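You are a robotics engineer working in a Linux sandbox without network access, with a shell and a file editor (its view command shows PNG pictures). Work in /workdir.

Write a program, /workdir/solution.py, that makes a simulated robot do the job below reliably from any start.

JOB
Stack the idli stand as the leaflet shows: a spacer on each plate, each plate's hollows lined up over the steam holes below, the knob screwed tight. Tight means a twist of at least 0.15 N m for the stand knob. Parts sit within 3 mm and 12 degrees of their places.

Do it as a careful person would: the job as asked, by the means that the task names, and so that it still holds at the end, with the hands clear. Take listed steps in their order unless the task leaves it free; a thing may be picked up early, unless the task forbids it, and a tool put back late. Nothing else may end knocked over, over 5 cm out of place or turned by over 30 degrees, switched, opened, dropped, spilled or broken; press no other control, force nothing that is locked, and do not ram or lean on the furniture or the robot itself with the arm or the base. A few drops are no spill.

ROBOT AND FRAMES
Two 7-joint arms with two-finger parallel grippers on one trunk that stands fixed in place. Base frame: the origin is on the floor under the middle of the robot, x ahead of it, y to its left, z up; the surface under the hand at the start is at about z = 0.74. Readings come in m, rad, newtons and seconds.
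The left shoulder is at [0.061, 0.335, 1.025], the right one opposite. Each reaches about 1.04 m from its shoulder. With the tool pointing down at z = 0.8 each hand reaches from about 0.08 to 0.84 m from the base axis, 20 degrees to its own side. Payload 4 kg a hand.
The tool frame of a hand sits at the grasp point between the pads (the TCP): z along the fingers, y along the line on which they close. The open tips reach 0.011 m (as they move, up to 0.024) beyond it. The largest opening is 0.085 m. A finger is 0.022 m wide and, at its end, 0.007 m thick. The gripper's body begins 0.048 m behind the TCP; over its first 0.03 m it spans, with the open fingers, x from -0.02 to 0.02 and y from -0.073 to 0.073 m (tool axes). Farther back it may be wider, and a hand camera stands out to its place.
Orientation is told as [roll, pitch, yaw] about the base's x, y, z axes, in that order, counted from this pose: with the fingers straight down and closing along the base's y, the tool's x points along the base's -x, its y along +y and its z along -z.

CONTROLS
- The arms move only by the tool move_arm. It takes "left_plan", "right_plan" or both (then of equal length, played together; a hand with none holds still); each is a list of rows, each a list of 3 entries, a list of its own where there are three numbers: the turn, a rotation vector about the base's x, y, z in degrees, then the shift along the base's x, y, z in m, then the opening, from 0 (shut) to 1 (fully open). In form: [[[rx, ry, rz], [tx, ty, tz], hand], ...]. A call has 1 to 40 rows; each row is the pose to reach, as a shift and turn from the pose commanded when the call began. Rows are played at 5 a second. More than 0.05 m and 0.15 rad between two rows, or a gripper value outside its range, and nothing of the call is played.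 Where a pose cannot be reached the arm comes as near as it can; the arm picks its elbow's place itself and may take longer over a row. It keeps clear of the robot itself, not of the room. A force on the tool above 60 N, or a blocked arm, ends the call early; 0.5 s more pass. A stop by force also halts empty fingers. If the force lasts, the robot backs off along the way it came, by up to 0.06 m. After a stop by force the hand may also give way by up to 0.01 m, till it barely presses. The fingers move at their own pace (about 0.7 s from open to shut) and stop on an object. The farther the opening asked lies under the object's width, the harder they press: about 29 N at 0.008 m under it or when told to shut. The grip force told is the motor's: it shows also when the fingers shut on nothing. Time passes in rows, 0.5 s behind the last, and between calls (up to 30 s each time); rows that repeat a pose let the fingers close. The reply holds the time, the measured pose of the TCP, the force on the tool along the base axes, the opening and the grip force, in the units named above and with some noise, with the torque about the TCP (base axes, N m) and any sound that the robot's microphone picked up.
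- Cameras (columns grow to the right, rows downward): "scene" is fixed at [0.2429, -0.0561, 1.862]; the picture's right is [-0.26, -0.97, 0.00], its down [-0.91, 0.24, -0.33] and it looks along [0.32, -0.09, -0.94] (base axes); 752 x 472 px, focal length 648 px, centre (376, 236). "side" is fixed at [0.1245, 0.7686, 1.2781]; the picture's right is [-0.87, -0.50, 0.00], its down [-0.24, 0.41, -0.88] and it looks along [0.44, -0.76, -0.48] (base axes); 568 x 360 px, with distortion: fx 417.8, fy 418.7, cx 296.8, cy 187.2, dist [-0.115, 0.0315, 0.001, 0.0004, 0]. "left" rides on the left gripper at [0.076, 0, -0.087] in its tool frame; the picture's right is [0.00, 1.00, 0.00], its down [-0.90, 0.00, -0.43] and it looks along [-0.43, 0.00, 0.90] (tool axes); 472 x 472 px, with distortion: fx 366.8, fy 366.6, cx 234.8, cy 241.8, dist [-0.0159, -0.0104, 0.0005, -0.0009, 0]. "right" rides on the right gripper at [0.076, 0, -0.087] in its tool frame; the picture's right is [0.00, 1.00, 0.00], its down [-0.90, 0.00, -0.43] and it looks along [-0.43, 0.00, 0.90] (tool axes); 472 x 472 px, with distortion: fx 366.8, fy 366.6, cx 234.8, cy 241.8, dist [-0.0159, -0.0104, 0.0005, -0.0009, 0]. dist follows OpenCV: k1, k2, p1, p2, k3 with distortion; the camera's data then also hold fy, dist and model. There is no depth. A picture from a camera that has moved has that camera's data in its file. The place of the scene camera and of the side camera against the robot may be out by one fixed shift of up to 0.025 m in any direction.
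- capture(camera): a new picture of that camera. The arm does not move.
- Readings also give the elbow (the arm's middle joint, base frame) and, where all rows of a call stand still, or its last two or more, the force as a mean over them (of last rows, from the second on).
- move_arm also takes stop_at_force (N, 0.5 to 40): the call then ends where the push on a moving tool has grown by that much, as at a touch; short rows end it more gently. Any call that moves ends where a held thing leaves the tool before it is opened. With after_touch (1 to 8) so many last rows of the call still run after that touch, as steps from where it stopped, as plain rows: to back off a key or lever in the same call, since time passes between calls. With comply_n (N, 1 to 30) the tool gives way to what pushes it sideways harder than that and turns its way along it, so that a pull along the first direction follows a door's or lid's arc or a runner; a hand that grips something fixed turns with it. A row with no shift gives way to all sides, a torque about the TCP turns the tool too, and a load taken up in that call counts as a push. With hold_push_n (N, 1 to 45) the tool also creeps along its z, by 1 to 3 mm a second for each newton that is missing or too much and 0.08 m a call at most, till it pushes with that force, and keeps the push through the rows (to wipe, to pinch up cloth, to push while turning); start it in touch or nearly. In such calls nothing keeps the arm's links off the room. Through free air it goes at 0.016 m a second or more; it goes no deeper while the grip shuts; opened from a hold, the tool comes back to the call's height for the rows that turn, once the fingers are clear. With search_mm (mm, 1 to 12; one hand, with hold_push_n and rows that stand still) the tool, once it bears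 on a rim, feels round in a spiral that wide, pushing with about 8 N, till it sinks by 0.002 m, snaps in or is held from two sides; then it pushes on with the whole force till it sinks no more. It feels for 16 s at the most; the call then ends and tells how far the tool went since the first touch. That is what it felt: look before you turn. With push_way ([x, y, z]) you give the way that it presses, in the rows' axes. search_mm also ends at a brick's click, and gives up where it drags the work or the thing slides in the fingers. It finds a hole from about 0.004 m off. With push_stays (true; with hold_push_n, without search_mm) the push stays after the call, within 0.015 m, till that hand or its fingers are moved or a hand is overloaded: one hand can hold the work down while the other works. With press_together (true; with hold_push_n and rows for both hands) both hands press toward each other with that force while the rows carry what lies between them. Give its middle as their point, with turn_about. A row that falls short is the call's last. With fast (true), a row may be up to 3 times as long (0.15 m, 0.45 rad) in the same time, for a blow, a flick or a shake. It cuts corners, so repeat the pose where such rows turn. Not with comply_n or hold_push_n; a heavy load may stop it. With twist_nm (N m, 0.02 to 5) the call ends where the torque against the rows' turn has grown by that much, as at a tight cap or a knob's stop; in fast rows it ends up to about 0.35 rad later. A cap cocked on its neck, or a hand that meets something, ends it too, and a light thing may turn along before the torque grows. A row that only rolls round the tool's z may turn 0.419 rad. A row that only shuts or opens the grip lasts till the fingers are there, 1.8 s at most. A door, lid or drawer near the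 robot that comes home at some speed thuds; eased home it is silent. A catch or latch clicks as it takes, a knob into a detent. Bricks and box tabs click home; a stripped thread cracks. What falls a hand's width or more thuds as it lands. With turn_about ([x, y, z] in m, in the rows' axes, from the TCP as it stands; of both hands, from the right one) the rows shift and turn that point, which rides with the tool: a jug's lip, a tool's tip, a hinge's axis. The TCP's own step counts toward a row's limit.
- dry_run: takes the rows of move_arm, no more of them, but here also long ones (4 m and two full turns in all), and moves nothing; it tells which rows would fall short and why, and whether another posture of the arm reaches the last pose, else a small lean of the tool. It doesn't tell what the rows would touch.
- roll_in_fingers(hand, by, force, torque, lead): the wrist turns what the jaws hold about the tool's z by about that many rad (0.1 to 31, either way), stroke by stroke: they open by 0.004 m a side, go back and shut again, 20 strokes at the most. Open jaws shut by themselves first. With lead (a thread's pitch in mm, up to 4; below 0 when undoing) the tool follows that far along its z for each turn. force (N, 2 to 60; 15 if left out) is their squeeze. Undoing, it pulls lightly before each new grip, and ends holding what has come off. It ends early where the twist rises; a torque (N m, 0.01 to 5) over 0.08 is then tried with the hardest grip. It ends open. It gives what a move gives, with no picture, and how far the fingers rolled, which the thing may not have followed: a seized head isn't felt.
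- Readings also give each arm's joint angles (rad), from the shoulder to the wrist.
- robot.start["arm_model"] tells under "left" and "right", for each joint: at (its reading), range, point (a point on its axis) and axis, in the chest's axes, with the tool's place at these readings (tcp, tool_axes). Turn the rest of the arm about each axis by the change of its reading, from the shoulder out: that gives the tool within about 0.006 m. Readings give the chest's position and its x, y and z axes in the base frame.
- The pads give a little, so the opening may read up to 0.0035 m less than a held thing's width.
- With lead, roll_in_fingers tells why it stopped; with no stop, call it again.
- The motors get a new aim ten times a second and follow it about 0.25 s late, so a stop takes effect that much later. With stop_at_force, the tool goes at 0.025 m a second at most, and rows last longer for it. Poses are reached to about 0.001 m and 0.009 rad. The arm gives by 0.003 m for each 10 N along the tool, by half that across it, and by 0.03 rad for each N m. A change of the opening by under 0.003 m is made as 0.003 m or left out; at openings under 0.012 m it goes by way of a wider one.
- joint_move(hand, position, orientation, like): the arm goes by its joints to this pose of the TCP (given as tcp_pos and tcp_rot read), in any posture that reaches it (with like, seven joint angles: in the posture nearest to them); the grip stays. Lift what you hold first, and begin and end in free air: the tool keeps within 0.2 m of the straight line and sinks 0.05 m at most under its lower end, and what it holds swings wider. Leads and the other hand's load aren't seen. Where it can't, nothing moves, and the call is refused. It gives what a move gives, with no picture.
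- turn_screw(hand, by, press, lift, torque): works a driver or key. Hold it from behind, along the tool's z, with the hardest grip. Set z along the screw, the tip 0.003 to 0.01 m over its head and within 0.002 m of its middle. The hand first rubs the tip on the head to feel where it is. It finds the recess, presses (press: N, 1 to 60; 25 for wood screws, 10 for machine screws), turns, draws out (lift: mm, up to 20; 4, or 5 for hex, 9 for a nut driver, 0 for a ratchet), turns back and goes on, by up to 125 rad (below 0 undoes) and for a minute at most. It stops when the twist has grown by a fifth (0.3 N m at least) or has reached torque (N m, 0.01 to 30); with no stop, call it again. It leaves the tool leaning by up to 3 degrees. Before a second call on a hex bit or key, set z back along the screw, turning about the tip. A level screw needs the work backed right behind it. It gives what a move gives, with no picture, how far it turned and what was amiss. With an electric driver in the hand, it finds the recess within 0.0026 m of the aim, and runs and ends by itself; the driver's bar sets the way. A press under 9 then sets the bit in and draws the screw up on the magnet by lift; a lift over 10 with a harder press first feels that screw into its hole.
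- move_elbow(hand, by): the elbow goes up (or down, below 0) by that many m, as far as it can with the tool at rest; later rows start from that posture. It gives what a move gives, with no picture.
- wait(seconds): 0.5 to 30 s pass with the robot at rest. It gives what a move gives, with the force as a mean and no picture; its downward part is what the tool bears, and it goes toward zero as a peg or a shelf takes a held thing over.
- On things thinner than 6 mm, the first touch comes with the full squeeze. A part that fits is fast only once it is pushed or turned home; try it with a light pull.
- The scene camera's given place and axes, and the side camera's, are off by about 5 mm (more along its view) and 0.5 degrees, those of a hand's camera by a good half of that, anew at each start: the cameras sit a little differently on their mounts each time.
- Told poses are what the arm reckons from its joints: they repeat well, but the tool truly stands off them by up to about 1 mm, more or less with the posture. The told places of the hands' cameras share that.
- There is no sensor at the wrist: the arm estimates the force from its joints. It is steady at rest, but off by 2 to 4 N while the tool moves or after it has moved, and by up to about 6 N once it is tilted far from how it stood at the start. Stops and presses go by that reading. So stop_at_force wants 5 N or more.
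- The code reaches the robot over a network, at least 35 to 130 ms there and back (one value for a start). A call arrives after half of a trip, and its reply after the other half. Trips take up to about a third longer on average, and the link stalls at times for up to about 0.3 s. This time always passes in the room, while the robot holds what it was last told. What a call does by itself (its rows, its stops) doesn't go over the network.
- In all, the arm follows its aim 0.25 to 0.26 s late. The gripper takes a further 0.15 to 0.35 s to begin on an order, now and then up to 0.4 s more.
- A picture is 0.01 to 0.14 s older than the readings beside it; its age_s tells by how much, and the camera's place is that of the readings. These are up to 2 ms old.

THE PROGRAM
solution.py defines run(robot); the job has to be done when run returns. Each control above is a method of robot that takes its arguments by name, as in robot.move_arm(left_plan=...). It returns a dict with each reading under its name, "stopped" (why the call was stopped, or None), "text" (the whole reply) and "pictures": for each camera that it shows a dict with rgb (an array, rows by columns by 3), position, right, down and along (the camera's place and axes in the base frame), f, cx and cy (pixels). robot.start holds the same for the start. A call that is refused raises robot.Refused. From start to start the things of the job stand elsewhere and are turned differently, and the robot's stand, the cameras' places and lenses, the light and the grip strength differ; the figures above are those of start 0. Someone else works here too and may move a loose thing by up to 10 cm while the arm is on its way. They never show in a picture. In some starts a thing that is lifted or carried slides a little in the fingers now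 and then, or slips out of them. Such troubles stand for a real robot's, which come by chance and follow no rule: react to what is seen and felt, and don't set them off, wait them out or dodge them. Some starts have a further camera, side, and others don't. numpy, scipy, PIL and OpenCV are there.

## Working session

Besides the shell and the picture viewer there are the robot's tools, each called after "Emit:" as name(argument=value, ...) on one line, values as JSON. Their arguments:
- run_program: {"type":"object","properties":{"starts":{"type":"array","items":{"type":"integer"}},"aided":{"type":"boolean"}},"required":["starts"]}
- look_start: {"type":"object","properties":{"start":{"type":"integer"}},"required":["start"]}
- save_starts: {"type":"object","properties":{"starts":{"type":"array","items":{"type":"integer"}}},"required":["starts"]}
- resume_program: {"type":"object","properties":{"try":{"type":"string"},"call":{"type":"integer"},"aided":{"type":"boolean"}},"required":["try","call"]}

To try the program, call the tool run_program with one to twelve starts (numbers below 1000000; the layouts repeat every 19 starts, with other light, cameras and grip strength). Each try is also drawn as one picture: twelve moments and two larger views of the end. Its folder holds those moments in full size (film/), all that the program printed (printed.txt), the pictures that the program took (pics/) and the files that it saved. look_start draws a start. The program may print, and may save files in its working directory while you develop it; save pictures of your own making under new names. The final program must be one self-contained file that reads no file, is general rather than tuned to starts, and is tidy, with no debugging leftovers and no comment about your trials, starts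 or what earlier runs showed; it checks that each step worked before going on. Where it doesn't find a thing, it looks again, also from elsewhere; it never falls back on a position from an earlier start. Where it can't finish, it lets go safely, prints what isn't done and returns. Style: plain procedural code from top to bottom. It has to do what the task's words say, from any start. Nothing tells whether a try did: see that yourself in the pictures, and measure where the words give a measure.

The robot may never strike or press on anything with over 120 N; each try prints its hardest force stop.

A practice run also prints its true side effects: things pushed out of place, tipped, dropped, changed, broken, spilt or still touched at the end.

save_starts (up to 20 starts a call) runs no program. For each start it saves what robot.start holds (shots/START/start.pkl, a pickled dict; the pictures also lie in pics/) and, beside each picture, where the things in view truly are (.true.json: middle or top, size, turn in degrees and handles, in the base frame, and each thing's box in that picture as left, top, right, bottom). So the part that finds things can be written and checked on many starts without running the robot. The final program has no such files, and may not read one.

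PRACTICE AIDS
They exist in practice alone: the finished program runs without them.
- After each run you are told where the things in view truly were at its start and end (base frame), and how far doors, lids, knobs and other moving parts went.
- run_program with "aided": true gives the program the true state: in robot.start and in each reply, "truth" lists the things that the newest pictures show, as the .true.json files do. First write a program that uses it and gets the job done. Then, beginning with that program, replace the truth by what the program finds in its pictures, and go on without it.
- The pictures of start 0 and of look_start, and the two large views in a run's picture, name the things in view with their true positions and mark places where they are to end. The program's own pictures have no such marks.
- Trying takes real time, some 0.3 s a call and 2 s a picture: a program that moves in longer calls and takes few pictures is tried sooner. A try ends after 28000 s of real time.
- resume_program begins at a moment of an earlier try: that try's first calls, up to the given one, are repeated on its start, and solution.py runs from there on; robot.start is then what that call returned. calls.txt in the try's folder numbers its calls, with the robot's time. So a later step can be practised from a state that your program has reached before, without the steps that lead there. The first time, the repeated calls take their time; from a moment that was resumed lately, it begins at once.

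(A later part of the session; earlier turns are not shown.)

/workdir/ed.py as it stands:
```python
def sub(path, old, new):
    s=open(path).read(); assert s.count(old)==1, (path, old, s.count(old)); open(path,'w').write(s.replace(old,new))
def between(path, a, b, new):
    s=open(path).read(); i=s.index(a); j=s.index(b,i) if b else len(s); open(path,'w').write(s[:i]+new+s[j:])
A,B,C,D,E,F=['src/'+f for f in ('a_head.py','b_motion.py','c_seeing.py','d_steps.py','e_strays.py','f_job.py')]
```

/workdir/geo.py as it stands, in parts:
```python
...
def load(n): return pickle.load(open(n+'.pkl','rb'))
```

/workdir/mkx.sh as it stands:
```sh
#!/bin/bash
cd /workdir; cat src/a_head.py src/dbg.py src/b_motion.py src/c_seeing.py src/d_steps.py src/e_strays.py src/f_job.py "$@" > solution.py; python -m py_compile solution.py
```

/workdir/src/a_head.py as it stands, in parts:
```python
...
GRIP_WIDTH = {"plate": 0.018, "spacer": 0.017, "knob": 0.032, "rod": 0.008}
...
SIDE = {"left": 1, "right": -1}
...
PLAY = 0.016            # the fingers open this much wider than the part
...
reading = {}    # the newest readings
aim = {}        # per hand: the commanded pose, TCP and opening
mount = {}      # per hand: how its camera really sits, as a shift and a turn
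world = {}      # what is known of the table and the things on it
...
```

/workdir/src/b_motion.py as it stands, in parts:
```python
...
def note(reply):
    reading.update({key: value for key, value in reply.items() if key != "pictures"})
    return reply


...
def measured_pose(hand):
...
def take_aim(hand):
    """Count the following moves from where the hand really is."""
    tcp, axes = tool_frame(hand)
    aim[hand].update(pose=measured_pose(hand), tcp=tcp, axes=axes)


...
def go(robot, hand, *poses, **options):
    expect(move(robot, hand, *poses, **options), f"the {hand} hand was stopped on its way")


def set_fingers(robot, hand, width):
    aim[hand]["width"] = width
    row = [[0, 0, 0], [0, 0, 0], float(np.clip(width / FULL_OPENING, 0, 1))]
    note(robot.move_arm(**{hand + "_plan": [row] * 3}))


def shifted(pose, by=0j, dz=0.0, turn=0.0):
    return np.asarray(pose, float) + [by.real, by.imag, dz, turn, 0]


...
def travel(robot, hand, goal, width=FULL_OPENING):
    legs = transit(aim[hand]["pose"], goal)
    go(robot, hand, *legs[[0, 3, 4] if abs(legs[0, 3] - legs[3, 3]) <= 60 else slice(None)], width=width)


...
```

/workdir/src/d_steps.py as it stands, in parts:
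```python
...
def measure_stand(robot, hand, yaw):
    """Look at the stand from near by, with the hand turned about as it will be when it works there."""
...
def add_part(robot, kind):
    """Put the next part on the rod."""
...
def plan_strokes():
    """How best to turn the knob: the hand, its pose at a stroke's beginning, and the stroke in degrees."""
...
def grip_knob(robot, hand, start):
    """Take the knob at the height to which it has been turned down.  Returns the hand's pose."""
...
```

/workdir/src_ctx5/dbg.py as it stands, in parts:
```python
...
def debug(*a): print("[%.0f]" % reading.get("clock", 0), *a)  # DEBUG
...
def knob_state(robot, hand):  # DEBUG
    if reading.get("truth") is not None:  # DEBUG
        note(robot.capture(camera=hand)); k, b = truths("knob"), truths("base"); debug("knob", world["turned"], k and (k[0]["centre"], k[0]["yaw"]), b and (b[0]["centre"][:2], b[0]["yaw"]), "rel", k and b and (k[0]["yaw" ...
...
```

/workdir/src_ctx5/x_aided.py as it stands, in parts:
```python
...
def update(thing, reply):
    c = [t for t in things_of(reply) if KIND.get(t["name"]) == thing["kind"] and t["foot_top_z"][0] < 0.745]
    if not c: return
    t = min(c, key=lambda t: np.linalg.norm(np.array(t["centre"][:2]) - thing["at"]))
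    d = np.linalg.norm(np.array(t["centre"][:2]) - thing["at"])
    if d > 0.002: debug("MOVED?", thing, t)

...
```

```bash
cd /workdir && cat src/c_seeing.py; ls runs | tail -30
```

```text
# ---------------------------------------------------------------- seeing

def look(robot, hand):
    picture = note(robot.capture(camera=hand))["pictures"][hand]
    record(hand, picture)  # DEBUG
    return view_of(hand, picture)


def view_of(hand, picture):
    axes = Rotation.from_matrix(np.array([picture["right"], picture["down"], picture["along"]]).T).as_matrix()
    return {"hand": hand, "rgb": cv2.GaussianBlur(picture["rgb"].astype(np.float32), (0, 0), 0.6),
            "position": np.array(picture["position"]), "axes": axes, "dist": picture.get("dist", np.zeros(5)),
            "focal": np.array([picture["f"], picture.get("fy", picture["f"])]),
            "centre": np.array([picture["cx"], picture["cy"]])}


def project(view, points, seat=None):
    """The pixels at which points of the base frame show."""
    seat = mount[view["hand"]] if seat is None else seat
    local = ((points - view["position"]) @ view["axes"] - seat[:3]) @ Rotation.from_rotvec(seat[3:]).as_matrix()
    x, y = np.moveaxis(np.clip(local[..., :2] / np.maximum(local[..., 2:], 1e-3), -1, 1), -1, 0)
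    k1, k2, p1, p2, k3 = view["dist"]
    rr = x * x + y * y
    radial = 1 + rr * (k1 + rr * (k2 + rr * k3))
    bent = [x * radial + 2 * p1 * x * y + p2 * (rr + 2 * x * x), y * radial + 2 * p2 * x * y + p1 * (rr + 2 * y * y)]
    return np.stack(bent, -1) * view["focal"] + view["centre"]


def level_points(spots, height):
    """Points at a height over the table, for spots written as x + iy."""
    return np.stack([spots.real, spots.imag, np.full(spots.shape, world["table"] + height)], -1)


def colours(view, spots, height):
    """The picture's colours at a table of spots; black outside the picture."""
    pixels = project(view, level_points(spots, height)).astype(np.float32)
    return cv2.remap(view["rgb"], pixels, None, cv2.INTER_LINEAR)


def square(middle, reach, step):
    line = np.arange(-round(reach / step), round(reach / step) + 1) * step
    return middle + line[None] + 1j * line[:, None]


def below(view):
    """The spot of the table about which the camera sees most."""
    ahead = view["axes"] @ [0, -0.3, 1]
    return complex(*(view["position"] + ahead * (view["position"][2] - world["table"]) / -ahead[2])[:2])


def slant(view, spots):
    """How obliquely the camera sees these spots: the tangent of the angle from the vertical."""
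    return np.abs(spots - complex(*view["position"][:2])) / (view["position"][2] - world["table"])


def in_view(view, spots, height):
    """Whether the spots show, not too obliquely, in the part of the picture that is clear of the fingers."""
    pixels = project(view, level_points(spots, height)) / view["centre"]
    return (np.abs(pixels - [1, 0.62]) < [0.95, 0.58]).all(-1) & (slant(view, spots) < 1.5)


def chroma(rgb):
    return (rgb + 2) / (rgb + 2).sum(-1, keepdims=True) - 1 / 3


def tint(rgb):
    """About 1 where the colour is the table's, lit or shaded, and about 0 where it is grey."""
    return chroma(rgb) @ world["colour"] / (world["colour"] @ world["colour"])


def disc(radius):
    return (np.abs(square(0, np.ceil(radius), 1)) <= radius).astype(np.uint8)


def peaks(score, least, apart):
    """Indices of the local maxima, best first."""
    rows, columns = np.nonzero((score == ndimage.maximum_filter(score, apart)) & (score > least))
    order = np.argsort(-score[rows, columns])[:12]
    return list(zip(rows[order], columns[order]))


def hole_shade(green, step):
    """How much darker each spot is than what lies a steam hole's width around it."""
    around = cv2.morphologyEx(green, cv2.MORPH_CLOSE, disc(0.0062 / step))
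    return (around - green) / (around + 15)


def fit_holes(view, at, yaw, height):
    """Match a plate's steam holes near a guess.  Returns the plate as seen, or None."""
    spots = square(at, 0.092, 0.0005)
    shade = hole_shade(colours(view, spots, height)[..., 1], 0.0005)
    guesses = at + STEAM_HOLES * np.exp(1j * np.radians(yaw))
    found = {}
    for index, guess in enumerate(guesses):
        row, column = np.unravel_index(np.abs(spots - guess).argmin(), spots.shape)
        window = np.s_[row - 16:row + 17, column - 16:column + 17]
        depth = np.median(shade[window][13:20, 13:20])
        labels = ndimage.label(shade[window] > 0.55 * depth)[0]
        inside = labels == labels[16, 16]
        if depth < 0.2 or not labels[16, 16]:
            continue
        weights = np.clip(shade[window] / depth / 0.6 - 0.4, 0, 1) * ndimage.binary_dilation(inside, iterations=2)
        middle = np.average(spots[window], weights=weights)
        widths = 4 * np.sqrt(np.linalg.eigvalsh(np.cov(spots[window][inside].real, spots[window][inside].imag, bias=True)) + 1e-12)
        if widths[0] > 0.0058 and widths[1] < 0.0095:
            found[index] = middle
    while len(found) >= 5:
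        model, seen = STEAM_HOLES[list(found)], np.array(list(found.values()))
        factor, middle = np.polyfit(model, seen, 1)
        misses = np.abs(middle + factor * model - seen)
        if misses.max() < 0.0007:
            range_ = view["position"][2] - world["table"] - height
            return {"kind": "plate", "at": np.mean(seen - model * factor / abs(factor)), "yaw": np.angle(factor, deg=True),
                    "rise": range_ * (1 - 1 / abs(factor)), "holes": model, "pixels": project(view, level_points(seen, height))}
        del found[list(found)[misses.argmax()]]
    return None


def find_plates(view, height, near=None, reach=0.4):
    """The plates whose decks lie at that height, found by their pattern of steam holes."""
    step, border = 0.002, 40
    spots = square(below(view) if near is None else near, reach + border * step, step)
    shade = np.minimum(hole_shade(colours(view, spots, height)[..., 1], step), 0.4)
    shade = np.maximum(1.6 * (cv2.GaussianBlur(shade, (0, 0), 1) - cv2.GaussianBlur(shade, (0, 0), 2.5)), 0)
    size = len(spots) - 2 * border
    yaws = np.arange(0, 90, 2.5)
    scores = np.zeros((len(yaws), size, size), np.float32)
    for score, yaw in zip(scores, yaws):
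        for hole in STEAM_HOLES * np.exp(1j * np.radians(yaw)) / step + border * (1 + 1j):
            row, column = round(hole.imag), round(hole.real)
            score += shade[row:row + size, column:column + size]
    scores -= np.median(scores, 0)
    plates = []
    for row, column in peaks(scores.max(0), 1.0, 41):
        plate = fit_holes(view, spots[row + border, column + border], yaws[scores[:, row, column].argmax()], height)
        plate = plate and fit_holes(view, plate["at"], plate["yaw"], height)
        if plate and abs(plate["rise"]) < 0.009 and all(abs(plate["at"] - other["at"]) > 0.1 for other in plates):
            plates.append(plate)
    return plates


def standing_out(rgb, kind):
    """Grows from the table's look toward the thing's: steel is lighter, the knob is greyer."""
    return 1 - np.clip(tint(rgb), 0, 1) if kind == "knob" else np.log(rgb[..., 1] + 30)


def fit_rim(view, at, kind):
    """Fit a circle to a round thing's outline.  Returns its middle, or None."""
    height, radius = OUTLINE[kind]
    rays = np.exp(2j * np.pi * np.arange(72) / 72)
    terms = np.c_[rays.real, rays.imag, np.ones(len(rays))]
    for reach in (0.0035, 0.0025, 0.0025):
        radii = radius + np.linspace(-reach, reach, 41)
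        values = standing_out(colours(view, at + rays[:, None] * radii, height), kind)
        falls = np.maximum(-ndimage.gaussian_filter1d(values, 2, order=1, mode="nearest"), 0) ** 4 + 1e-14
        edges = (falls * radii).sum(1) / falls.sum(1)
        fit = least_squares(lambda x: terms @ x - edges, [0, 0, radius], loss="cauchy", f_scale=0.0003)
        at += complex(*fit.x[:2])
    sharp = values[:, :12].max(1) - values[:, -6:].mean(1) > 0.15
    debug("rim", kind, np.round([at.real, at.imag, fit.x[2], np.mean(sharp), np.median(np.abs(fit.fun))], 4)) if VERBOSE else 0  # DEBUG
    whole = np.mean(sharp & (np.abs(fit.fun) < 0.001)) > 0.7
    return at if whole and abs(fit.x[2] - radius) < 0.0012 + 0.015 * radius else None


def find_round(view, kind, near=None, reach=0.4):
    """The spacers, knobs or bare bases that stand on the table."""
    height, radius = OUTLINE[kind]
    step = 0.002 if kind == "base" else 0.001
    spots = square(below(view) if near is None else near, reach + radius + 0.012, step)
    rgb = colours(view, spots, height)

    def band(values, inner, outer):
        kernel = disc(outer / step).astype(np.float32)
        kernel *= np.abs(square(0, len(kernel) // 2, 1)) >= inner / step
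        return cv2.filter2D(values.astype(np.float32), -1, kernel / kernel.sum())

    inside = (0.005 if kind == "spacer" else 0, radius - 0.0005)
    outside = (radius + 0.002, radius + 0.006)
    values, table = standing_out(rgb, kind), np.clip(tint(rgb) / 0.7, 0, 1)
    contrast = band(values, *inside) - band(values, *outside)
    if kind == "spacer":
        contrast = np.minimum(contrast, band(values, *inside) - band(values, 0, 0.003))
    score = contrast + band(table, *outside) - band(table, *inside)
    score *= (contrast > 0.12) & (band(table, *outside) > 0.7) & (band(rgb[..., 0] > 0, *outside) > 0.99)
    score *= slant(view, spots) < (1.9 if kind == "spacer" else 1.2)
    middles = [fit_rim(view, spots[peak], kind) for peak in peaks(score, 0.6, round(2 * radius / step))]
    return [{"kind": kind, "at": at, "yaw": 0.0} for at in middles if at is not None]


def calibrate(hand, sightings):
    """Find how the camera sits on the hand from (view, plate) pairs of one plate.
    Returns the table's height as this hand measures it."""
    first = sightings[0][1]

    def misses(x):
        rows = [x[:6] / [0.004, 0.004, 0.004, 0.008, 0.008, 0.008] * 0.3]
        for view, plate in sightings:
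            quarters = np.round((plate["yaw"] - first["yaw"]) / 90)
            holes = complex(*x[6:8]) + plate["holes"] * np.exp(1j * (x[8] + quarters * np.pi / 2))
            rows.append((project(view, level_points(holes, DECK + x[9]), x[:6]) - plate["pixels"]).ravel())
        return np.concatenate(rows)

    guess = np.r_[mount[hand], first["at"].real, first["at"].imag, np.radians(first["yaw"]), 0]
    fit = least_squares(misses, guess, loss="soft_l1", f_scale=0.5, x_scale="jac")
    debug("calibrated", hand, fit.x[:3] * 1000, np.degrees(fit.x[3:6]), fit.x[6:], np.percentile(np.abs(fit.fun), [50, 90]))  # DEBUG
    expect(np.percentile(np.abs(fit.fun), 90) < 1.0, "the views of a plate disagree")
    mount[hand] = fit.x[:6]
    return world["table"] + fit.x[9]

023_start9
024_start11
024_start14
024_start15
024_start17
024_start2
024_start9
025_start11
025_start14
025_start17
025_start9
026_start100
026_start101
026_start102
026_start103
026_start104
026_start95
026_start96
026_start97
026_start98
026_start99
027_start105
027_start106
027_start107
027_start108
027_start109
027_start110
027_start111
027_start112
027_start113
```

```bash
cd /workdir && cp -r src src_ctx6 && grep -n "free \|step \|knob \|strokes\|idle\|stand " runs/027_start108/printed.txt | sed 's/array//g; s/  */ /g' | cut -c1-220 | tail -50; sed -n 296,345p runs/027_start108/calls.txt | cut -c1-200; cat t_yaws.py
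```

```text
124:[750] step 1897.5 [-3.2, 2.6, 15.1] -0.01 0.9053 None
125:[751] step 1905.0 [-2.1, 1.2, 13.3] 0.0 0.9053 None
126:[752] step 1912.5 [-1.8, 4.1, 16.0] -0.03 0.9053 None
127:[753] step 1920.0 [-4.2, 3.4, 15.9] -0.11 0.9052 None
128:[754] step 1927.5 [-2.8, 0.7, 15.8] -0.15 0.9052 None
129:[756] step 1935.0 [-3.8, 2.7, 16.6] -0.07 0.9052 None
130:[757] step 1942.5 [-2.7, 4.3, 16.4] -0.04 0.9051 None
131:[758] step 1950.0 [-3.0, 3.7, 15.2] 0.07 0.9051 None
132:[759] step 1957.5 [-3.5, 3.0, 14.7] 0.11 0.9051 None
133:[760] step 1965.0 [-0.4, 1.9, 14.7] 0.22 0.905 0.0
134:[761] step 1972.5 [-4.1, 3.6, 16.1] 0.11 0.905 0.1
135:[763] step 1980.0 [-1.2, 1.3, 16.4] -0.01 0.905 0.1
136:[764] step 1987.5 [-2.9, 2.1, 15.1] -0.07 0.9049 None
137:[765] step 1995.0 [-4.2, 3.0, 15.5] -0.06 0.9049 None
138:[766] step 2002.5 [-1.4, 4.2, 12.7] -0.11 0.9049 None
139:[767] step 2010.0 [-2.3, 2.5, 14.2] 0.02 0.9049 None
140:[768] step 2017.5 [-0.7, 3.1, 14.5] 0.1 0.9048 None
141:[770] step 2025.0 [-1.9, 2.6, 16.1] 0.02 0.9048 None
142:[771] step 2032.5 [-1.1, 1.2, 14.9] 0.02 0.9048 None
143:[772] step 2040.0 [-1.8, 2.9, 15.0] 0.05 0.9047 None
144:[773] step 2047.5 [-0.4, 3.5, 15.4] -0.05 0.9047 None
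145:[774] step 2055.0 [-1.5, 1.6, 15.9] -0.05 0.9047 None
146:[775] step 2062.5 [0.8, 1.8, 16.1] 0.13 0.9046 None
147:[776] step 2070.0 [0.7, 3.2, 15.1] 0.09 0.9046 None
148:[778] step 2077.5 [1.6, 0.0, 13.4] 0.05 0.9045 0.2
149:[779] step 2085.0 [-0.2, 3.0, 12.7] 0.0 0.9045 None
150:[780] step 2092.5 [1.1, 1.2, 13.4] -0.04 0.9045 None
151:[781] step 2100.0 [-0.3, 3.5, 14.6] -0.09 0.9044 None
152:[782] step 2107.5 [-2.3, 1.8, 13.3] -0.14 0.9044 None
153:[784] step 2115.0 [-0.2, 1.2, 14.2] -0.08 0.9044 None
154:[785] step 2122.5 [-0.2, 2.5, 14.0] 0.15 0.9043 None
155:[786] step 2130.0 [0.1, 2.5, 15.4] 0.21 0.9042 0.2
156:[787] step 2137.5 [-0.8, 3.2, 13.1] 0.27 0.9042 0.3
157:[788] step 2145.0 [-0.4, 1.7, 13.8] 0.22 0.9042 0.5
158:[790] step 2152.5 [-0.1, -0.5, 14.6] 0.21 0.9041 0.7
159:[791] step 2160.0 [2.7, 1.1, 14.5] 0.25 0.9041 1.1
160:[794] knob 2160.0 ([0.582, 0.053, 0.911], -163.0) ([0.582, 0.053], 70.0) rel 127.0 [58.0, 102.0, 150.0, -72.0]
161:[810] step 2167.5 [-4.7, 1.8, 16.1] 0.08 0.9047 0.1
162:[812] step 2175.0 [-4.2, 2.7, 16.0] 0.11 0.9047 0.1
163:[813] step 2182.5 [-5.5, 1.9, 16.2] 0.14 0.9046 0.3
164:[814] step 2190.0 [-4.8, 3.1, 15.7] 0.07 0.9046 0.3
165:[816] step 2197.5 [-2.8, 3.6, 16.2] 0.14 0.9046 0.5
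166:[817] step 2205.0 [-4.7, 2.7, 14.3] 0.14 0.9045 0.7
167:[818] step 2212.5 [-3.4, 2.4, 14.4] 0.16 0.9047 1.1
168:[820] step 2220.0 [-2.0, 1.7, 14.4] 0.25 0.9047 1.8
169:[821] step 2227.5 [-1.5, 2.2, 14.1] 0.29 0.9046 2.7
170:[822] step 2235.0 [0.1, 1.3, 14.6] 0.33 0.9046 3.4
171:[823] step 2242.5 [-0.1, 2.0, 13.9] 0.44 0.9046 5.8
172:[828] knob 2242.5 ([0.584, 0.052, 0.911], 115.0) ([0.584, 0.052], 65.0) rel 50.0 [52.0, 96.0, 144.0, -78.0]
173:Done: the stand is stacked, the knob took 0.29 N m.
296 535.6 s move_arm
297 536.8 s move_arm
298 539.6 s move_arm
299 541.0 s move_arm
300 542.2 s move_arm
301 545.7 s move_arm
302 547.2 s move_arm
303 549.0 s move_arm
304 551.4 s move_arm
305 554.5 s move_arm
306 554.5 s capture
307 556.2 s move_arm
308 557.7 s move_arm
309 559.3 s move_arm
310 560.8 s move_arm
311 562.4 s move_arm
312 563.9 s move_arm
313 565.5 s move_arm
314 567.0 s move_arm
315 568.6 s move_arm
316 570.1 s move_arm
317 571.7 s move_arm
318 573.2 s move_arm
319 574.8 s move_arm
320 576.3 s move_arm
321 577.9 s move_arm
322 582.2 s move_arm
323 586.3 s move_arm
324 588.3 s move_arm
325 589.0 s move_arm
326 590.6 s move_arm
327 595.1 s move_arm
328 599.5 s move_arm
329 600.6 s move_arm
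330 602.2 s move_arm
331 606.5 s move_arm
332 610.7 s move_arm
333 612.4 s move_arm
334 617.0 s move_arm
335 621.3 s move_arm
336 622.5 s move_arm
337 624.0 s move_arm
338 628.5 s move_arm
339 632.6 s move_arm
340 634.4 s move_arm
341 638.9 s move_arm
342 643.3 s move_arm
343 644.4 s move_arm
344 646.2 s move_arm
345 650.5 s move_arm
import pickle,sys
for run in sys.argv[1:]:
    L=pickle.load(open(f'runs/{run}/log.pkl','rb')); last=None; print('==',run)
    for e in L:
        t=e['truth']; t=t['things'] if isinstance(t,dict) else t
        b=[x for x in t if x['name']=='idli stand base']
        if not b: continue
        on=sorted([x for x in t if x['name']=='idli plate' and abs(x['centre'][0]-b[0]['centre'][0])+abs(x['centre'][1]-b[0]['centre'][1])<0.01 and x['centre'][2]<0.87],key=lambda x:x['centre'][2])
        cur=(b[0]['yaw'],[x['yaw'] for x in on])
        if cur!=last: print(round(e['reading']['clock']),e['tag'],e['stacked'],cur,end=' | ')
        last=cur
    print()
```

```bash
cd /workdir && for r in runs/026_* runs/027_*; do echo "$r $(grep 'strokes' $r/printed.txt | sed 's/array//g; s/  */ /g' | cut -c1-120)"; grep "\] free " $r/printed.txt | sed 's/array//g; s/  */ /g' | awk '{printf "%s ", $6}' ; echo; done; grep "stock\|calibrated\|table" runs/027_start108/printed.txt | cut -c1-300
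```

```text
runs/026_start100 [522] strokes ('right', ([ 0.6498, -0.0438, 0.9117, -45. , 0. ]), 270) 1.6637878865530187
2.0] 2.8] 4.2] 5.5] 2.8] 3.4] 4.3] 
runs/026_start101 [484] strokes ('left', ([ 0.4716, 0.0078, 0.9126, 255. , 0. ]), 270) 1.0408685573670793
6.1] 4.5] 8.0] 4.9] 4.3] 6.0] 6.1] 
runs/026_start102 [497] strokes ('left', ([ 0.5827, 0.0595, 0.9123, 255. , 0. ]), 270) 1.015447177027269
5.2] 5.5] 6.2] 5.7] 7.8] 5.7] 6.0] 
runs/026_start103 [463] strokes ('left', ([ 0.5116, -0.0023, 0.9119, 255. , 0. ]), 270) 0.8500533433867237
3.4] 4.3] 4.8] 3.3] 5.5] 3.3] 3.4] 
runs/026_start104 [481] strokes ('left', ([ 0.6629, 0.0501, 0.9127, 270. , 0. ]), 270) 1.9697694611378178
5.3] 3.9] 3.9] 4.0] 4.8] 4.9] 4.6] 
runs/026_start95 [468] strokes ('right', ([ 0.6806, -0.0465, 0.9119, -120. , -10. ]), 90) 2.600280015388633
5.4] 5.4] 6.2] 4.6] 5.7] 4.6] 5.8] 5.0] 5.0] 3.8] 6.5] 5.5] 6.4] 3.7] 5.3] 3.8] 4.7] 6.9] 5.8] 3.1] 3.3] 
runs/026_start96 [502] strokes ('right', ([ 0.6407, -0.0561, 0.9118, -45. , 0. ]), 270) 1.1813762842031466
4.4] 3.3] 2.2] 3.6] 3.1] 3.8] 3.3] 
runs/026_start97 [465] strokes ('right', ([ 0.6622, -0.0867, 0.9124, -45. , 0. ]), 270) 1.4385374459413611
1.3] 2.9] 4.1] 3.0] 1.8] 2.7] 3.6] 
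runs/026_start98 [450] strokes ('right', ([ 0.4958, -0.0404, 0.9128, -30. , 0. ]), 270) 0.9506146347922944
4.9] 6.3] 4.8] 6.3] 6.7] 4.7] 7.9] 
runs/026_start99 [467] strokes ('left', ([ 0.5541, -0.0445, 0.9121, 255. , 0. ]), 270) 1.0260202018720177
5.4] 4.3] 4.7] 5.8] 6.3] 5.7] 5.3] 
runs/027_start105 [521] strokes ('left', ([ 0.4741, -0.0109, 0.9116, 255. , 0. ]), 270) 1.0360775797781567
1.9] 3.3] 4.1] 2.3] 3.8] 4.4] 2.6] 
runs/027_start106 [506] strokes ('left', ([ 0.6042, 0.0563, 0.9124, 255. , 0. ]), 270) 0.9997893098295869
3.3] 3.9] 4.9] 4.4] 6.9] 5.1] 6.2] 
runs/027_start107 [460] strokes ('right', ([ 0.7169, -0.0417, 0.9121, -165. , -30. ]), 60) 5.019796541341356
4.3] 2.2] 2.1] 0.3] 4.0] 1.3] 1.8] 2.2] 1.6] 6.5] 1.6] 1.7] 0.1] 2.5] 2.6] 4.7] 1.8] 2.2] 2.8] 3.2] 3.6] 1.8] 4.4] 4.5] 2.7] 1.8] 3.8] 2.8] 3.7] 3.2] 3.5] 2.6] 
runs/027_start108 [551] strokes ('left', ([ 0.581 , 0.0527, 0.9118, 255. , 0. ]), 270) 1.0156146409295255
1.8] 2.6] 3.8] 3.6] 2.9] 6.1] 5.4] 
runs/027_start109 [448] strokes ('right', ([ 0.5606, -0.0966, 0.912 , -30. , 0. ]), 270) 0.9544769592531219
4.8] 4.9] 5.8] 4.5] 3.0] 3.7] 3.6] 
runs/027_start110 [574] strokes ('right', ([ 0.5838, -0.0346, 0.9124, -30. , 0. ]), 270) 0.9526723160621281
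4.7] 5.3] 4.9] 4.9] 5.6] 5.6] 6.0] 
runs/027_start111 [716] strokes ('left', ([ 0.4461, 0.0085, 0.9114, 225. , 0. ]), 270) 1.027899909317684
5.9] 5.4] 6.7] 5.2] 4.9] 6.9] 4.5] 
runs/027_start112 [477] strokes ('right', ([ 0.5457, 0.038 , 0.9126, -15. , 0. ]), 270) 0.9672744929780193
7.0] 4.7] 6.1] 5.5] 5.5] 4.6] 6.0] 
runs/027_start113 [494] strokes ('right', ([ 0.5689, -0.098 , 0.9121, -45. , 0. ]), 270) 1.140466444563914
4.0] 3.7] 4.3] 4.7] 4.7] 5.7] 5.6] 
[50] stock 0 (0.575+0.0559j) [('plate', (0.586-0.161j)), ('plate', (0.599+0.272j)), ('plate', (0.558-0.418j)), ('plate', (0.439+0.408j)), ('spacer', (0.45+0.014j)), ('spacer', (0.422+0.076j)), ('spacer', (0.407-0.074j)), ('spacer', (0.359+0.047j)), ('knob', (0.411+0.235j))]
[50] table [-0.625  0.67   0.305  0.795] [ 0.1042 -0.0381 -0.0639] []
[79] calibrated left [ 1.3468 -0.7467  6.3569] [-0.191   0.5503  0.0917] [ 0.6044  0.2702  0.3832 -0.0004] [0.0811 0.2026]
[101] calibrated right [ 0.4214 -1.1955 -1.6644] [ 0.0017  0.6725 -0.1103] [ 0.581  -0.1619  1.3442 -0.0001] [0.1248 0.2717]
[109] stock 0 (0.5802+0.0531j) [('plate', (0.581-0.162j)), ('plate', (0.604+0.271j)), ('plate', (0.553-0.42j)), ('plate', (0.446+0.405j)), ('spacer', (0.456+0.011j)), ('spacer', (0.368+0.044j)), ('spacer', (0.429+0.073j)), ('spacer', (0.401-0.077j)), ('knob', (0.418+0.232j))]
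[168] stock 0 (0.5803+0.0531j) [('plate', (0.581-0.162j)), ('plate', (0.605+0.271j)), ('plate', (0.554-0.42j)), ('plate', (0.447+0.405j)), ('spacer', (0.456+0.011j)), ('spacer', (0.368+0.044j)), ('spacer', (0.429+0.073j)), ('spacer', (0.401-0.077j)), ('knob', (0.418+0.232j))]
[168] table [-0.63   0.665  0.31   0.79 ] [ 0.1042 -0.0381 -0.0639] []
```

```bash
cd /workdir && python t_yaws.py 027_start108 | cut -c1-1500; python - <<'E'
import pickle
L=pickle.load(open('runs/027_start108/log.pkl','rb'))
e=L[-1]; print(e['mount'], e['table'], e['colour'], e['stand'])
E
cat > src/x_108.py <<'E'
def restore(robot, **w):
    note(robot.start)
    world.update({"table": 0.74, "calibrated": True, "stacked": 0, "turned": 0, "held": None, "lost at": None, "tried": [], "things": [], "ends": (-0.63, 0.665), "leaflet": 0.79, "front": 0.31})
    world.update(w)
    for hand in SIDE:
        aim[hand] = {"pose": np.array([0, 0, 0, SIDE[hand] * 200, 0.]), "width": reading[hand + "_width"]}; take_aim(hand)
def run(robot):
    mount.update({'left': np.r_[np.array([1.3468, -0.7467, 6.3569]) / 1000, np.radians([-0.191, 0.5503, 0.0917])], 'right': np.r_[np.array([0.4214, -1.1955, -1.6644]) / 1000, np.radians([0.0017, 0.6725, -0.1103])]})
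    restore(robot, table=0.7398, stand=0.581+0.0527j, stacked=9, colour=np.array([0.1042, -0.0381, -0.0639]))
    print(aim)
    hand, start, stroke = plan_strokes()
    measure_stand(robot, hand, start[3])
    knob_state(robot, hand)
    start[:2] = world["stand"].real, world["stand"].imag
    travel(robot, hand, shifted(start, dz=0.035), width=GRIP_WIDTH["knob"] + PLAY)
    go(robot, hand, start, pace=0.008)
    knob_state(robot, hand)
    for k in range(7):
        pose = grip_knob(robot, hand, start)
        debug("gripped", reading[hand + "_ft_force"], reading[hand + "_width"], reading[hand + "_grip_force"]); knob_state(robot, hand)
        for turn in (90, 180, 270):
            go(robot, hand, shifted(pose, dz=-0.004, turn=90 - turn), shifted(pose, dz=-0.004, turn=-turn), pressing=True)
            world["turned"] += 90
            debug("turned", reading[hand + "_ft_force"], np.round(measured_pose(hand), 4)); knob_state(robot, hand)
        go(robot, hand, shifted(pose, turn=-turn), pressing=True)
        set_fingers(robot, hand, GRIP_WIDTH["knob"] + PLAY)
        knob_state(robot, hand)
E
./mkx.sh src/x_108.py
```

```text
== 027_start108
32 scan 0 (87.0, []) | 219 measure_stand 1 (87.0, [75.0]) | 292 measure_stand 3 (87.0, [75.0, 120.0]) | 377 measure_stand 5 (87.0, [75.0, 120.0, 168.0]) | 448 measure_stand 7 (87.0, [75.0, 120.0, 168.0, -54.0]) | 744 stack_yaw 9 (70.0, [58.0, 102.0, 151.0, -71.0]) | 787 stack_yaw 9 (70.0, [58.0, 102.0, 150.0, -71.0]) | 788 stack_yaw 9 (70.0, [58.0, 102.0, 150.0, -72.0]) | 816 stack_yaw 9 (70.0, [57.0, 102.0, 150.0, -73.0]) | 817 stack_yaw 9 (70.0, [57.0, 101.0, 149.0, -73.0]) | 820 stack_yaw 9 (69.0, [56.0, 100.0, 148.0, -74.0]) | 821 stack_yaw 9 (68.0, [55.0, 100.0, 147.0, -75.0]) | 822 stack_yaw 9 (68.0, [55.0, 99.0, 147.0, -76.0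]) | 823 stack_yaw 9 (65.0, [53.0, 97.0, 144.0, -78.0]) | 
{'left': array([ 0.00134678, -0.00074673,  0.00635688, -0.00333329,  0.00960446,
        0.00160045]), 'right': array([ 4.21386942e-04, -1.19546404e-03, -1.66439985e-03,  3.03486945e-05,
        1.17379001e-02, -1.92573982e-03])} 0.7397895038549502 [ 0.10424712 -0.03805214 -0.06388077] (0.5820281474831227+0.05261769809645728j)
```

Emit:
resume_program(try="027_start108", call=304, aided=true)

```text
start 108: the program crashed; ended at 557 s after 8 calls; force stops 0; side effects: none; picture: runs/028_start108/film.png
truly, at the start (base frame, m): idli stand base middle [0.581, 0.053, 0.824], turned 87.0 degrees; idli plate middle [0.605, 0.27, 0.754], turned 112.0 degrees; plate spacer middle [0.368, 0.045, 0.748], turned 40.0 degrees; idli plate middle [0.581, -0.161, 0.754], turned 77.0 degrees; plate spacer middle [0.429, 0.073, 0.748], turned -105.0 degrees; idli plate middle [0.447, 0.405, 0.754], turned 123.0 degrees; plate spacer middle [0.456, 0.011, 0.748], turned 177.0 degrees; idli plate middle [0.553, -0.419, 0.754], turned -26.0 degrees; plate spacer middle [0.401, -0.075, 0.748], turned -99.0 degrees; stand knob middle [0.418, 0.231, 0.755], turned 168.0 degrees
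truly, at the end (base frame, m): idli stand base middle [0.58, 0.052, 0.824], turned 87.0 degrees; idli plate middle [0.581, 0.052, 0.802], turned 120.0 degrees; plate spacer middle [0.58, 0.053, 0.792], turned 9.0 degrees; idli plate middle [0.58, 0.052, 0.77], turned 75.0 degrees; plate spacer middle [0.581, 0.052, 0.824], turned -74.0 degrees; idli plate middle [0.581, 0.052, 0.834], turned 167.0 degrees; plate spacer middle [0.58, 0.052, 0.888], turned 178.0 degrees; idli plate middle [0.581, 0.052, 0.866], turned -54.0 degrees; plate spacer middle [0.581, 0.053, 0.856], turned -74.0 degrees; stand knob middle [0.627, 0.089, 0.87], turned 79.0 degrees; idli stand leaflet middle [0.893, -0.022, 0.873], turned -87.0 degrees
{'left': {'pose': array([  0.5814,   0.3097,   1.0651, 269.6254,  19.481 ]), 'width': 0.085, 'tcp': array([0.5814, 0.3084, 1.0905]), 'axes': array([[ 0.004 ,  1.    , -0.0084],
       [ 0.9427, -0.0065, -0.3334],
       [-0.3335, -0.0066, -0.9427]])}, 'right': {'pose': array([   0.5827,   -0.2035,    1.0591, -270.1418,   19.8244]), 'width': 0.0853, 'tcp': array([ 0.5827, -0.2021,  1.0846]), 'axes': array([[-0.0017, -1.    ,  0.0026],
       [-0.9407,  0.0025,  0.3391],
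       [-0.3391, -0.0019, -0.9407]])}}
[548] strokes ('left', array([  0.581 ,   0.0527,   0.9118, 255.    ,   0.    ]), 270) 1.0288178833223243
[550] stand (0.5804+0.0523j) 36.0 12 (0.4+0.3j)
[550] knob 0 ([0.627, 0.089, 0.87], 79.0) ([0.58, 0.052], 87.0) rel 352.0 [75.0, 120.0, 167.0, -54.0]
[554] knob 0 ([0.627, 0.089, 0.87], 79.0) ([0.58, 0.052], 87.0) rel 352.0 [75.0, 120.0, 167.0, -54.0]
Traceback (most recent call last):
  File "solution.py", line 1430, in run
    pose = grip_knob(robot, hand, start)
  File "solution.py", line 1057, in grip_knob
    raise Setback("the knob is not on the rod")
<run_path>.Setback: the knob is not on the rod
```

```bash
cd /workdir && sed -n 85,123p runs/027_start108/printed.txt | sed 's/array//g; s/  */ /g' | cut -c1-220; ls runs/028_start108 runs/028_start108/film; cat runs/028_start108/calls.txt | tail -32;  sed -n 272,305p runs/027_start108/calls.txt
```

```text
[439] peck 0j 13.1 ((0.7-0.2j), -4.7, 'tilt', 0, 'yaw', 202)
[443] seat True [ 0.0374 -0.1864 1.5855]
[448] stand (0.5818+0.0529j) 36.6 11 (0.8-1.1j)
[450] yaw off -3.2
[450] plan spacer 0.78 ('left', ([ 0.4563, 0.0113, 0.7428, 15. , 25. ]), ([ 0.5818, 0.0529, 0.8828, 15. , 25. ]))
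[460] stand (0.5809+0.0536j) 36.4 12 (-0.1-0.4j)
[463] see spacer None
[464] see spacer ((-0.7-0.4j), 0.0)
[466] see spacer ((-1.8-0.7j), 0.0)
[471] picked spacer -0.0001 0.018 34.6 ((2.2-0.4j), 5.0, 'tilt', 0, 'yaw', 162)
[471] low leg [-0.045, -0.117, -0.177] [-0.123 -0.042 -0.16 0. 0. ]
[473] watch (-0-0j) True
[480] peck 0j 12.8 ((1.7+0.2j), 5.0, 'tilt', 0, 'yaw', 162)
[484] seat True [-0.3972 -0.0086 0.0858]
[497] yaw off -3.0
[497] plan knob 0.79 ('left', ([ 0.4178, 0.2317, 0.7488, 210. , 15. ]), ([ 0.5809, 0.0536, 0.9118, 240. , 15. ]))
[499] stand (0.581+0.0527j) 36.4 11 -1.3j
[503] see knob ((0.4+0.9j), 0.0)
[505] see knob ((-0.1+0.9j), 0.0)
[510] picked knob 0.0001 0.0317 33.6 ((0.1+0.2j), 7.3, 'tilt', 0, 'yaw', 318)
[510] low leg [0.008, -0.064, -0.124] [ -0.125 0.138 -0.16 -23.077 0. ]
[512] watch (-0.1-0.2j) True
[518] peck 0j 1.7 ((0.8-0.3j), 7.0, 'tilt', 0, 'yaw', 318)
[523] peck (2.6+0j) 0.2 
[529] peck 0j 2.1 ((0.8-0.2j), 7.4, 'tilt', 0, 'yaw', 318)
[534] peck (1.3+2.3j) 0.2 
[540] peck (-1.3+2.3j) 0.9 
[546] peck (-2.6+0j) 5.0 
[551] strokes ('left', ([ 0.581 , 0.0527, 0.9118, 255. , 0. ]), 270) 1.0156146409295255
[554] stand (0.582+0.0526j) 36.4 9 -1.4j
[578] idle [-0.14 -0.22 -0.21 -0.22 -0.27 -0.11 -0.14 -0.14 -0.15 -0.17 -0.15 -0.12 -0.19 -0.02] -0.16071428571428573
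[600] free 270 [0.0, -0.7, 1.8] 0.09
[621] free 540 [-2.2, 2.6, 2.6] 0.04
[643] free 810 [2.1, -0.5, 3.8] 0.09
[665] free 1080 [0.2, 2.1, 3.6] 0.05
[687] free 1350 [-1.0, 0.8, 2.9] -0.17
[709] free 1620 [-4.1, 2.2, 6.1] 0.15
[731] free 1890 [-0.5, 2.2, 5.4] 0.01
[734] knob 1890 ([0.582, 0.053, 0.912], 107.0) ([0.582, 0.053], 70.0) rel 37.0 [58.0, 102.0, 151.0, -71.0]
runs/028_start108:
calls.txt
film
film.png
pics
printed.txt
solution.py

runs/028_start108/film:
00_0s.png
01_41s.png
02_70s.png
03_95s.png
04_128s.png
05_160s.png
06_200s.png
07_248s.png
08_315s.png
09_390s.png
10_460s.png
11_557s.png
281 505.0 s move_arm
282 506.6 s move_arm
283 508.5 s move_arm
284 508.6 s capture
285 512.0 s move_arm
286 515.5 s move_arm
287 516.9 s move_arm
288 518.0 s move_arm
289 520.3 s move_arm
290 521.6 s move_arm
291 522.8 s move_arm
292 525.9 s move_arm
293 527.2 s move_arm
294 528.4 s move_arm
295 531.3 s move_arm
296 532.6 s move_arm
297 533.8 s move_arm
298 536.6 s move_arm
299 538.0 s move_arm
300 539.2 s move_arm
301 541.9 s move_arm
302 543.5 s move_arm
303 545.2 s move_arm
304 547.6 s move_arm
305 550.4 s move_arm
306 550.5 s capture
307 550.6 s capture
308 552.4 s move_arm
309 554.4 s move_arm
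310 554.4 s capture
311 555.1 s move_arm
312 556.9 s move_arm
272 499.4 s move_arm
273 499.5 s capture
274 499.6 s capture
275 502.6 s move_arm
276 503.4 s move_arm
277 503.4 s capture
278 504.8 s move_arm
279 504.8 s capture
280 506.0 s move_arm
281 508.2 s move_arm
282 509.7 s move_arm
283 511.7 s move_arm
284 511.7 s capture
285 515.2 s move_arm
286 518.1 s move_arm
287 519.4 s move_arm
288 520.6 s move_arm
289 523.3 s move_arm
290 524.6 s move_arm
291 525.8 s move_arm
292 528.9 s move_arm
293 530.2 s move_arm
294 531.4 s move_arm
295 534.2 s move_arm
296 535.6 s move_arm
297 536.8 s move_arm
298 539.6 s move_arm
299 541.0 s move_arm
300 542.2 s move_arm
301 545.7 s move_arm
302 547.2 s move_arm
303 549.0 s move_arm
304 551.4 s move_arm
305 554.5 s move_arm
```

View /workdir/runs/028_start108/film.png

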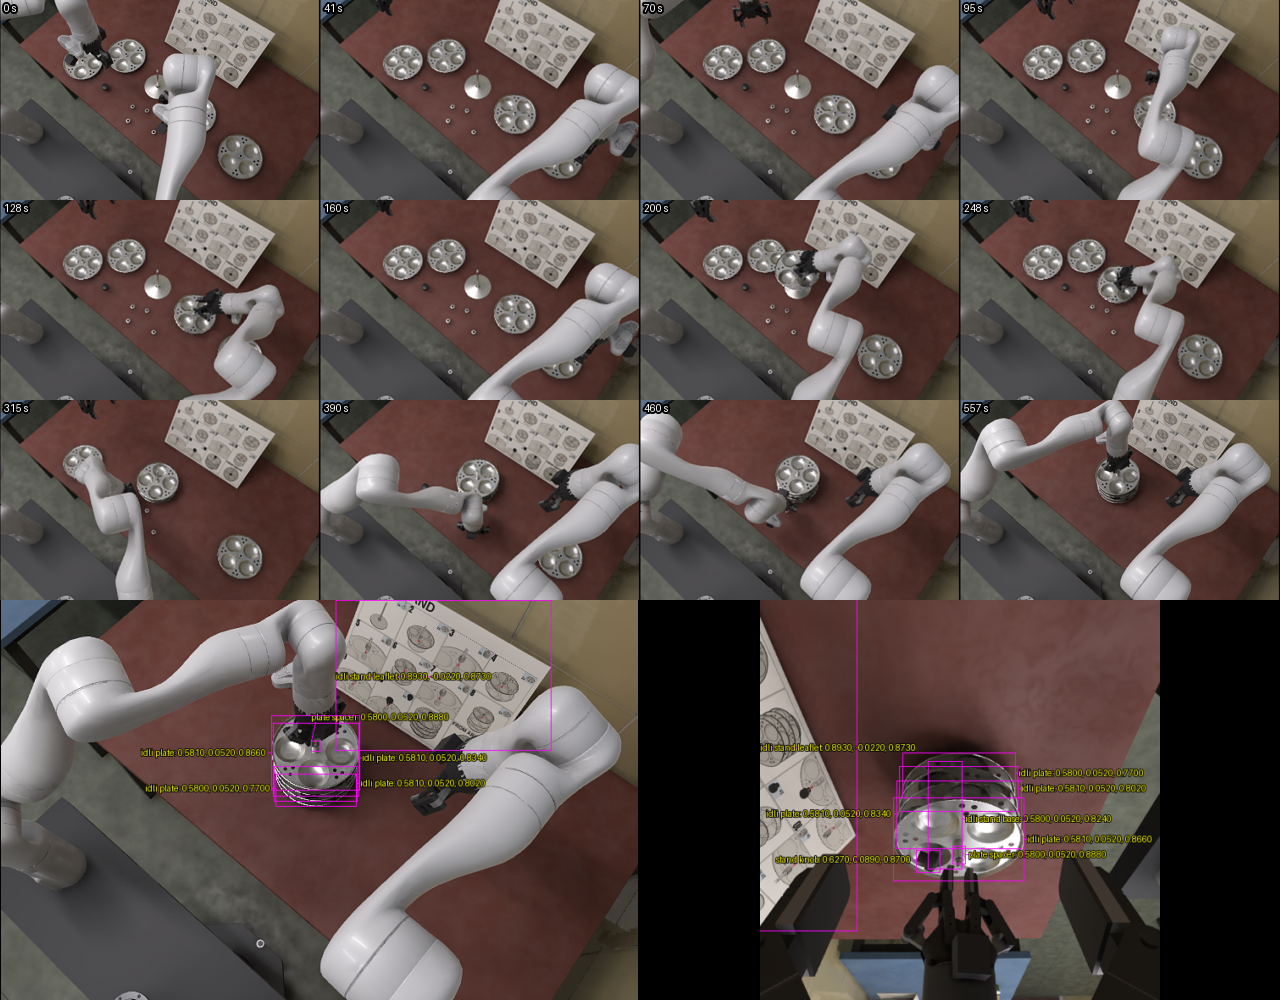

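```bash
cd /workdir && python - <<'E'
from ed import *
sub('src/x_108.py', 'stacked=9, colour', 'stacked=8, things=[{"kind": "knob", "at": 0.4178+0.2317j, "yaw": 0.0}], **{"top yaw": 36.4, "wanted yaws": np.full(9, 36.4)}, colour')
sub('src/x_108.py', '    print(aim)\n', '    add_part(robot, "knob")\n')
E
./mkx.sh src/x_108.py; sed -n 266,274p runs/027_start108/calls.txt
```

```text
266 480.9 s move_arm
267 483.5 s move_arm
268 485.3 s move_arm
269 487.4 s move_arm
270 492.0 s move_arm
271 496.6 s move_arm
272 499.4 s move_arm
273 499.5 s capture
274 499.6 s capture
```

Emit:
resume_program(try="027_start108", call=271, aided=true)

```text
start 108: the program ran to its end; ended at 687 s after 114 calls; force stops 0; side effects: none; picture: runs/029_start108/film.png
truly, at the start (base frame, m): idli stand base middle [0.581, 0.053, 0.824], turned 87.0 degrees; idli plate middle [0.605, 0.27, 0.754], turned 112.0 degrees; plate spacer middle [0.368, 0.045, 0.748], turned 40.0 degrees; idli plate middle [0.581, -0.161, 0.754], turned 77.0 degrees; plate spacer middle [0.429, 0.073, 0.748], turned -105.0 degrees; idli plate middle [0.447, 0.405, 0.754], turned 123.0 degrees; plate spacer middle [0.456, 0.011, 0.748], turned 177.0 degrees; idli plate middle [0.553, -0.419, 0.754], turned -26.0 degrees; plate spacer middle [0.401, -0.075, 0.748], turned -99.0 degrees; stand knob middle [0.418, 0.231, 0.755], turned 168.0 degrees
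truly, at the end (base frame, m): idli stand base middle [0.582, 0.054, 0.824], turned 87.0 degrees; idli plate middle [0.583, 0.054, 0.802], turned 119.0 degrees; plate spacer middle [0.582, 0.055, 0.792], turned 9.0 degrees; idli plate middle [0.582, 0.054, 0.77], turned 75.0 degrees; plate spacer middle [0.583, 0.054, 0.824], turned -75.0 degrees; idli plate middle [0.583, 0.054, 0.834], turned 167.0 degrees; plate spacer middle [0.583, 0.054, 0.888], turned 176.0 degrees; idli plate middle [0.583, 0.054, 0.866], turned -55.0 degrees; plate spacer middle [0.583, 0.055, 0.856], turned -74.0 degrees; stand knob middle [0.582, 0.054, 0.912], turned 109.0 degrees; idli stand leaflet middle [0.893, -0.022, 0.873], turned -87.0 degrees
4, 0.915], -162.0) ([0.583, 0.054], 87.0) rel 111.0 [75.0, 119.0, 167.0, -55.0]
[626] gripped [1.4, -0.7, -0.5] 0.0317 34.7
[626] knob 1080 ([0.583, 0.054, 0.915], -162.0) ([0.583, 0.054], 87.0) rel 111.0 [75.0, 119.0, 167.0, -55.0]
[630] turned [1.4, 0.7, 5.5] [  0.5828   0.0537   0.908  165.0118  -0.2865]
[630] knob 1170 ([0.583, 0.054, 0.915], 108.0) ([0.583, 0.054], 87.0) rel 21.0 [75.0, 119.0, 167.0, -55.0]
[634] turned [2.2, 0.8, 4.9] [ 0.5823  0.0535  0.9077 75.1152 -0.4011]
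[634] knob 1260 ([0.582, 0.054, 0.914], 19.0) ([0.582, 0.054], 87.0) rel 292.0 [75.0, 119.0, 167.0, -55.0]
[637] turned [-0.3, 0.6, 4.8] [  0.5821   0.054    0.9073 -14.8974   0.2292]
[637] knob 1350 ([0.582, 0.054, 0.914], -71.0) ([0.582, 0.054], 87.0) rel 202.0 [75.0, 119.0, 167.0, -55.0]
[640] knob 1350 ([0.582, 0.054, 0.914], -71.0) ([0.582, 0.054], 87.0) rel 202.0 [75.0, 119.0, 167.0, -55.0]
[650] gripped [1.2, 1.4, 1.0] 0.0317 34.7
[650] knob 1350 ([0.582, 0.054, 0.914], -71.0) ([0.582, 0.054], 87.0) rel 202.0 [75.0, 119.0, 167.0, -55.0]
[654] turned [0.5, -0.8, 5.0] [  0.5828   0.0537   0.907  165.0115  -0.1719]
[654] knob 1440 ([0.582, 0.054, 0.914], -161.0) ([0.582, 0.054], 87.0) rel 112.0 [75.0, 119.0, 167.0, -55.0]
[657] turned [-0.3, -0.6, 6.4] [ 0.5823  0.0536  0.9067 74.8283 -0.2865]
[657] knob 1530 ([0.582, 0.054, 0.913], 108.0) ([0.582, 0.054], 87.0) rel 21.0 [75.0, 119.0, 167.0, -55.0]
[661] turned [-0.8, 1.0, 3.8] [  0.5818   0.054    0.9063 -15.2407  -0.1146]
[661] knob 1620 ([0.582, 0.054, 0.913], 18.0) ([0.582, 0.054], 87.0) rel 291.0 [75.0, 119.0, 167.0, -55.0]
[664] knob 1620 ([0.582, 0.054, 0.913], 18.0) ([0.582, 0.054], 87.0) rel 291.0 [75.0, 119.0, 167.0, -55.0]
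[674] gripped [1.0, 0.2, -0.2] 0.0317 34.2
[674] knob 1620 ([0.582, 0.054, 0.913], 18.0) ([0.582, 0.054], 87.0) rel 291.0 [75.0, 119.0, 167.0, -55.0]
[678] turned [1.0, 0.0, 6.5] [  0.5826   0.0538   0.9061 165.1829  -0.4011]
[678] knob 1710 ([0.582, 0.054, 0.913], -71.0) ([0.582, 0.054], 87.0) rel 202.0 [75.0, 119.0, 167.0, -55.0]
[681] turned [-0.3, 0.5, 5.9] [ 0.5821  0.0536  0.9057 75.1148 -0.2865]
[681] knob 1800 ([0.582, 0.054, 0.913], -161.0) ([0.582, 0.054], 87.0) rel 112.0 [75.0, 119.0, 167.0, -55.0]
[684] turned [-0.7, 0.8, 5.0] [  0.5818   0.0542   0.9054 -15.1261   0.2292]
[684] knob 1890 ([0.582, 0.054, 0.912], 109.0) ([0.582, 0.054], 87.0) rel 22.0 [75.0, 119.0, 167.0, -55.0]
[687] knob 1890 ([0.582, 0.054, 0.912], 109.0) ([0.582, 0.054], 87.0) rel 22.0 [75.0, 119.0, 167.0, -55.0]
```

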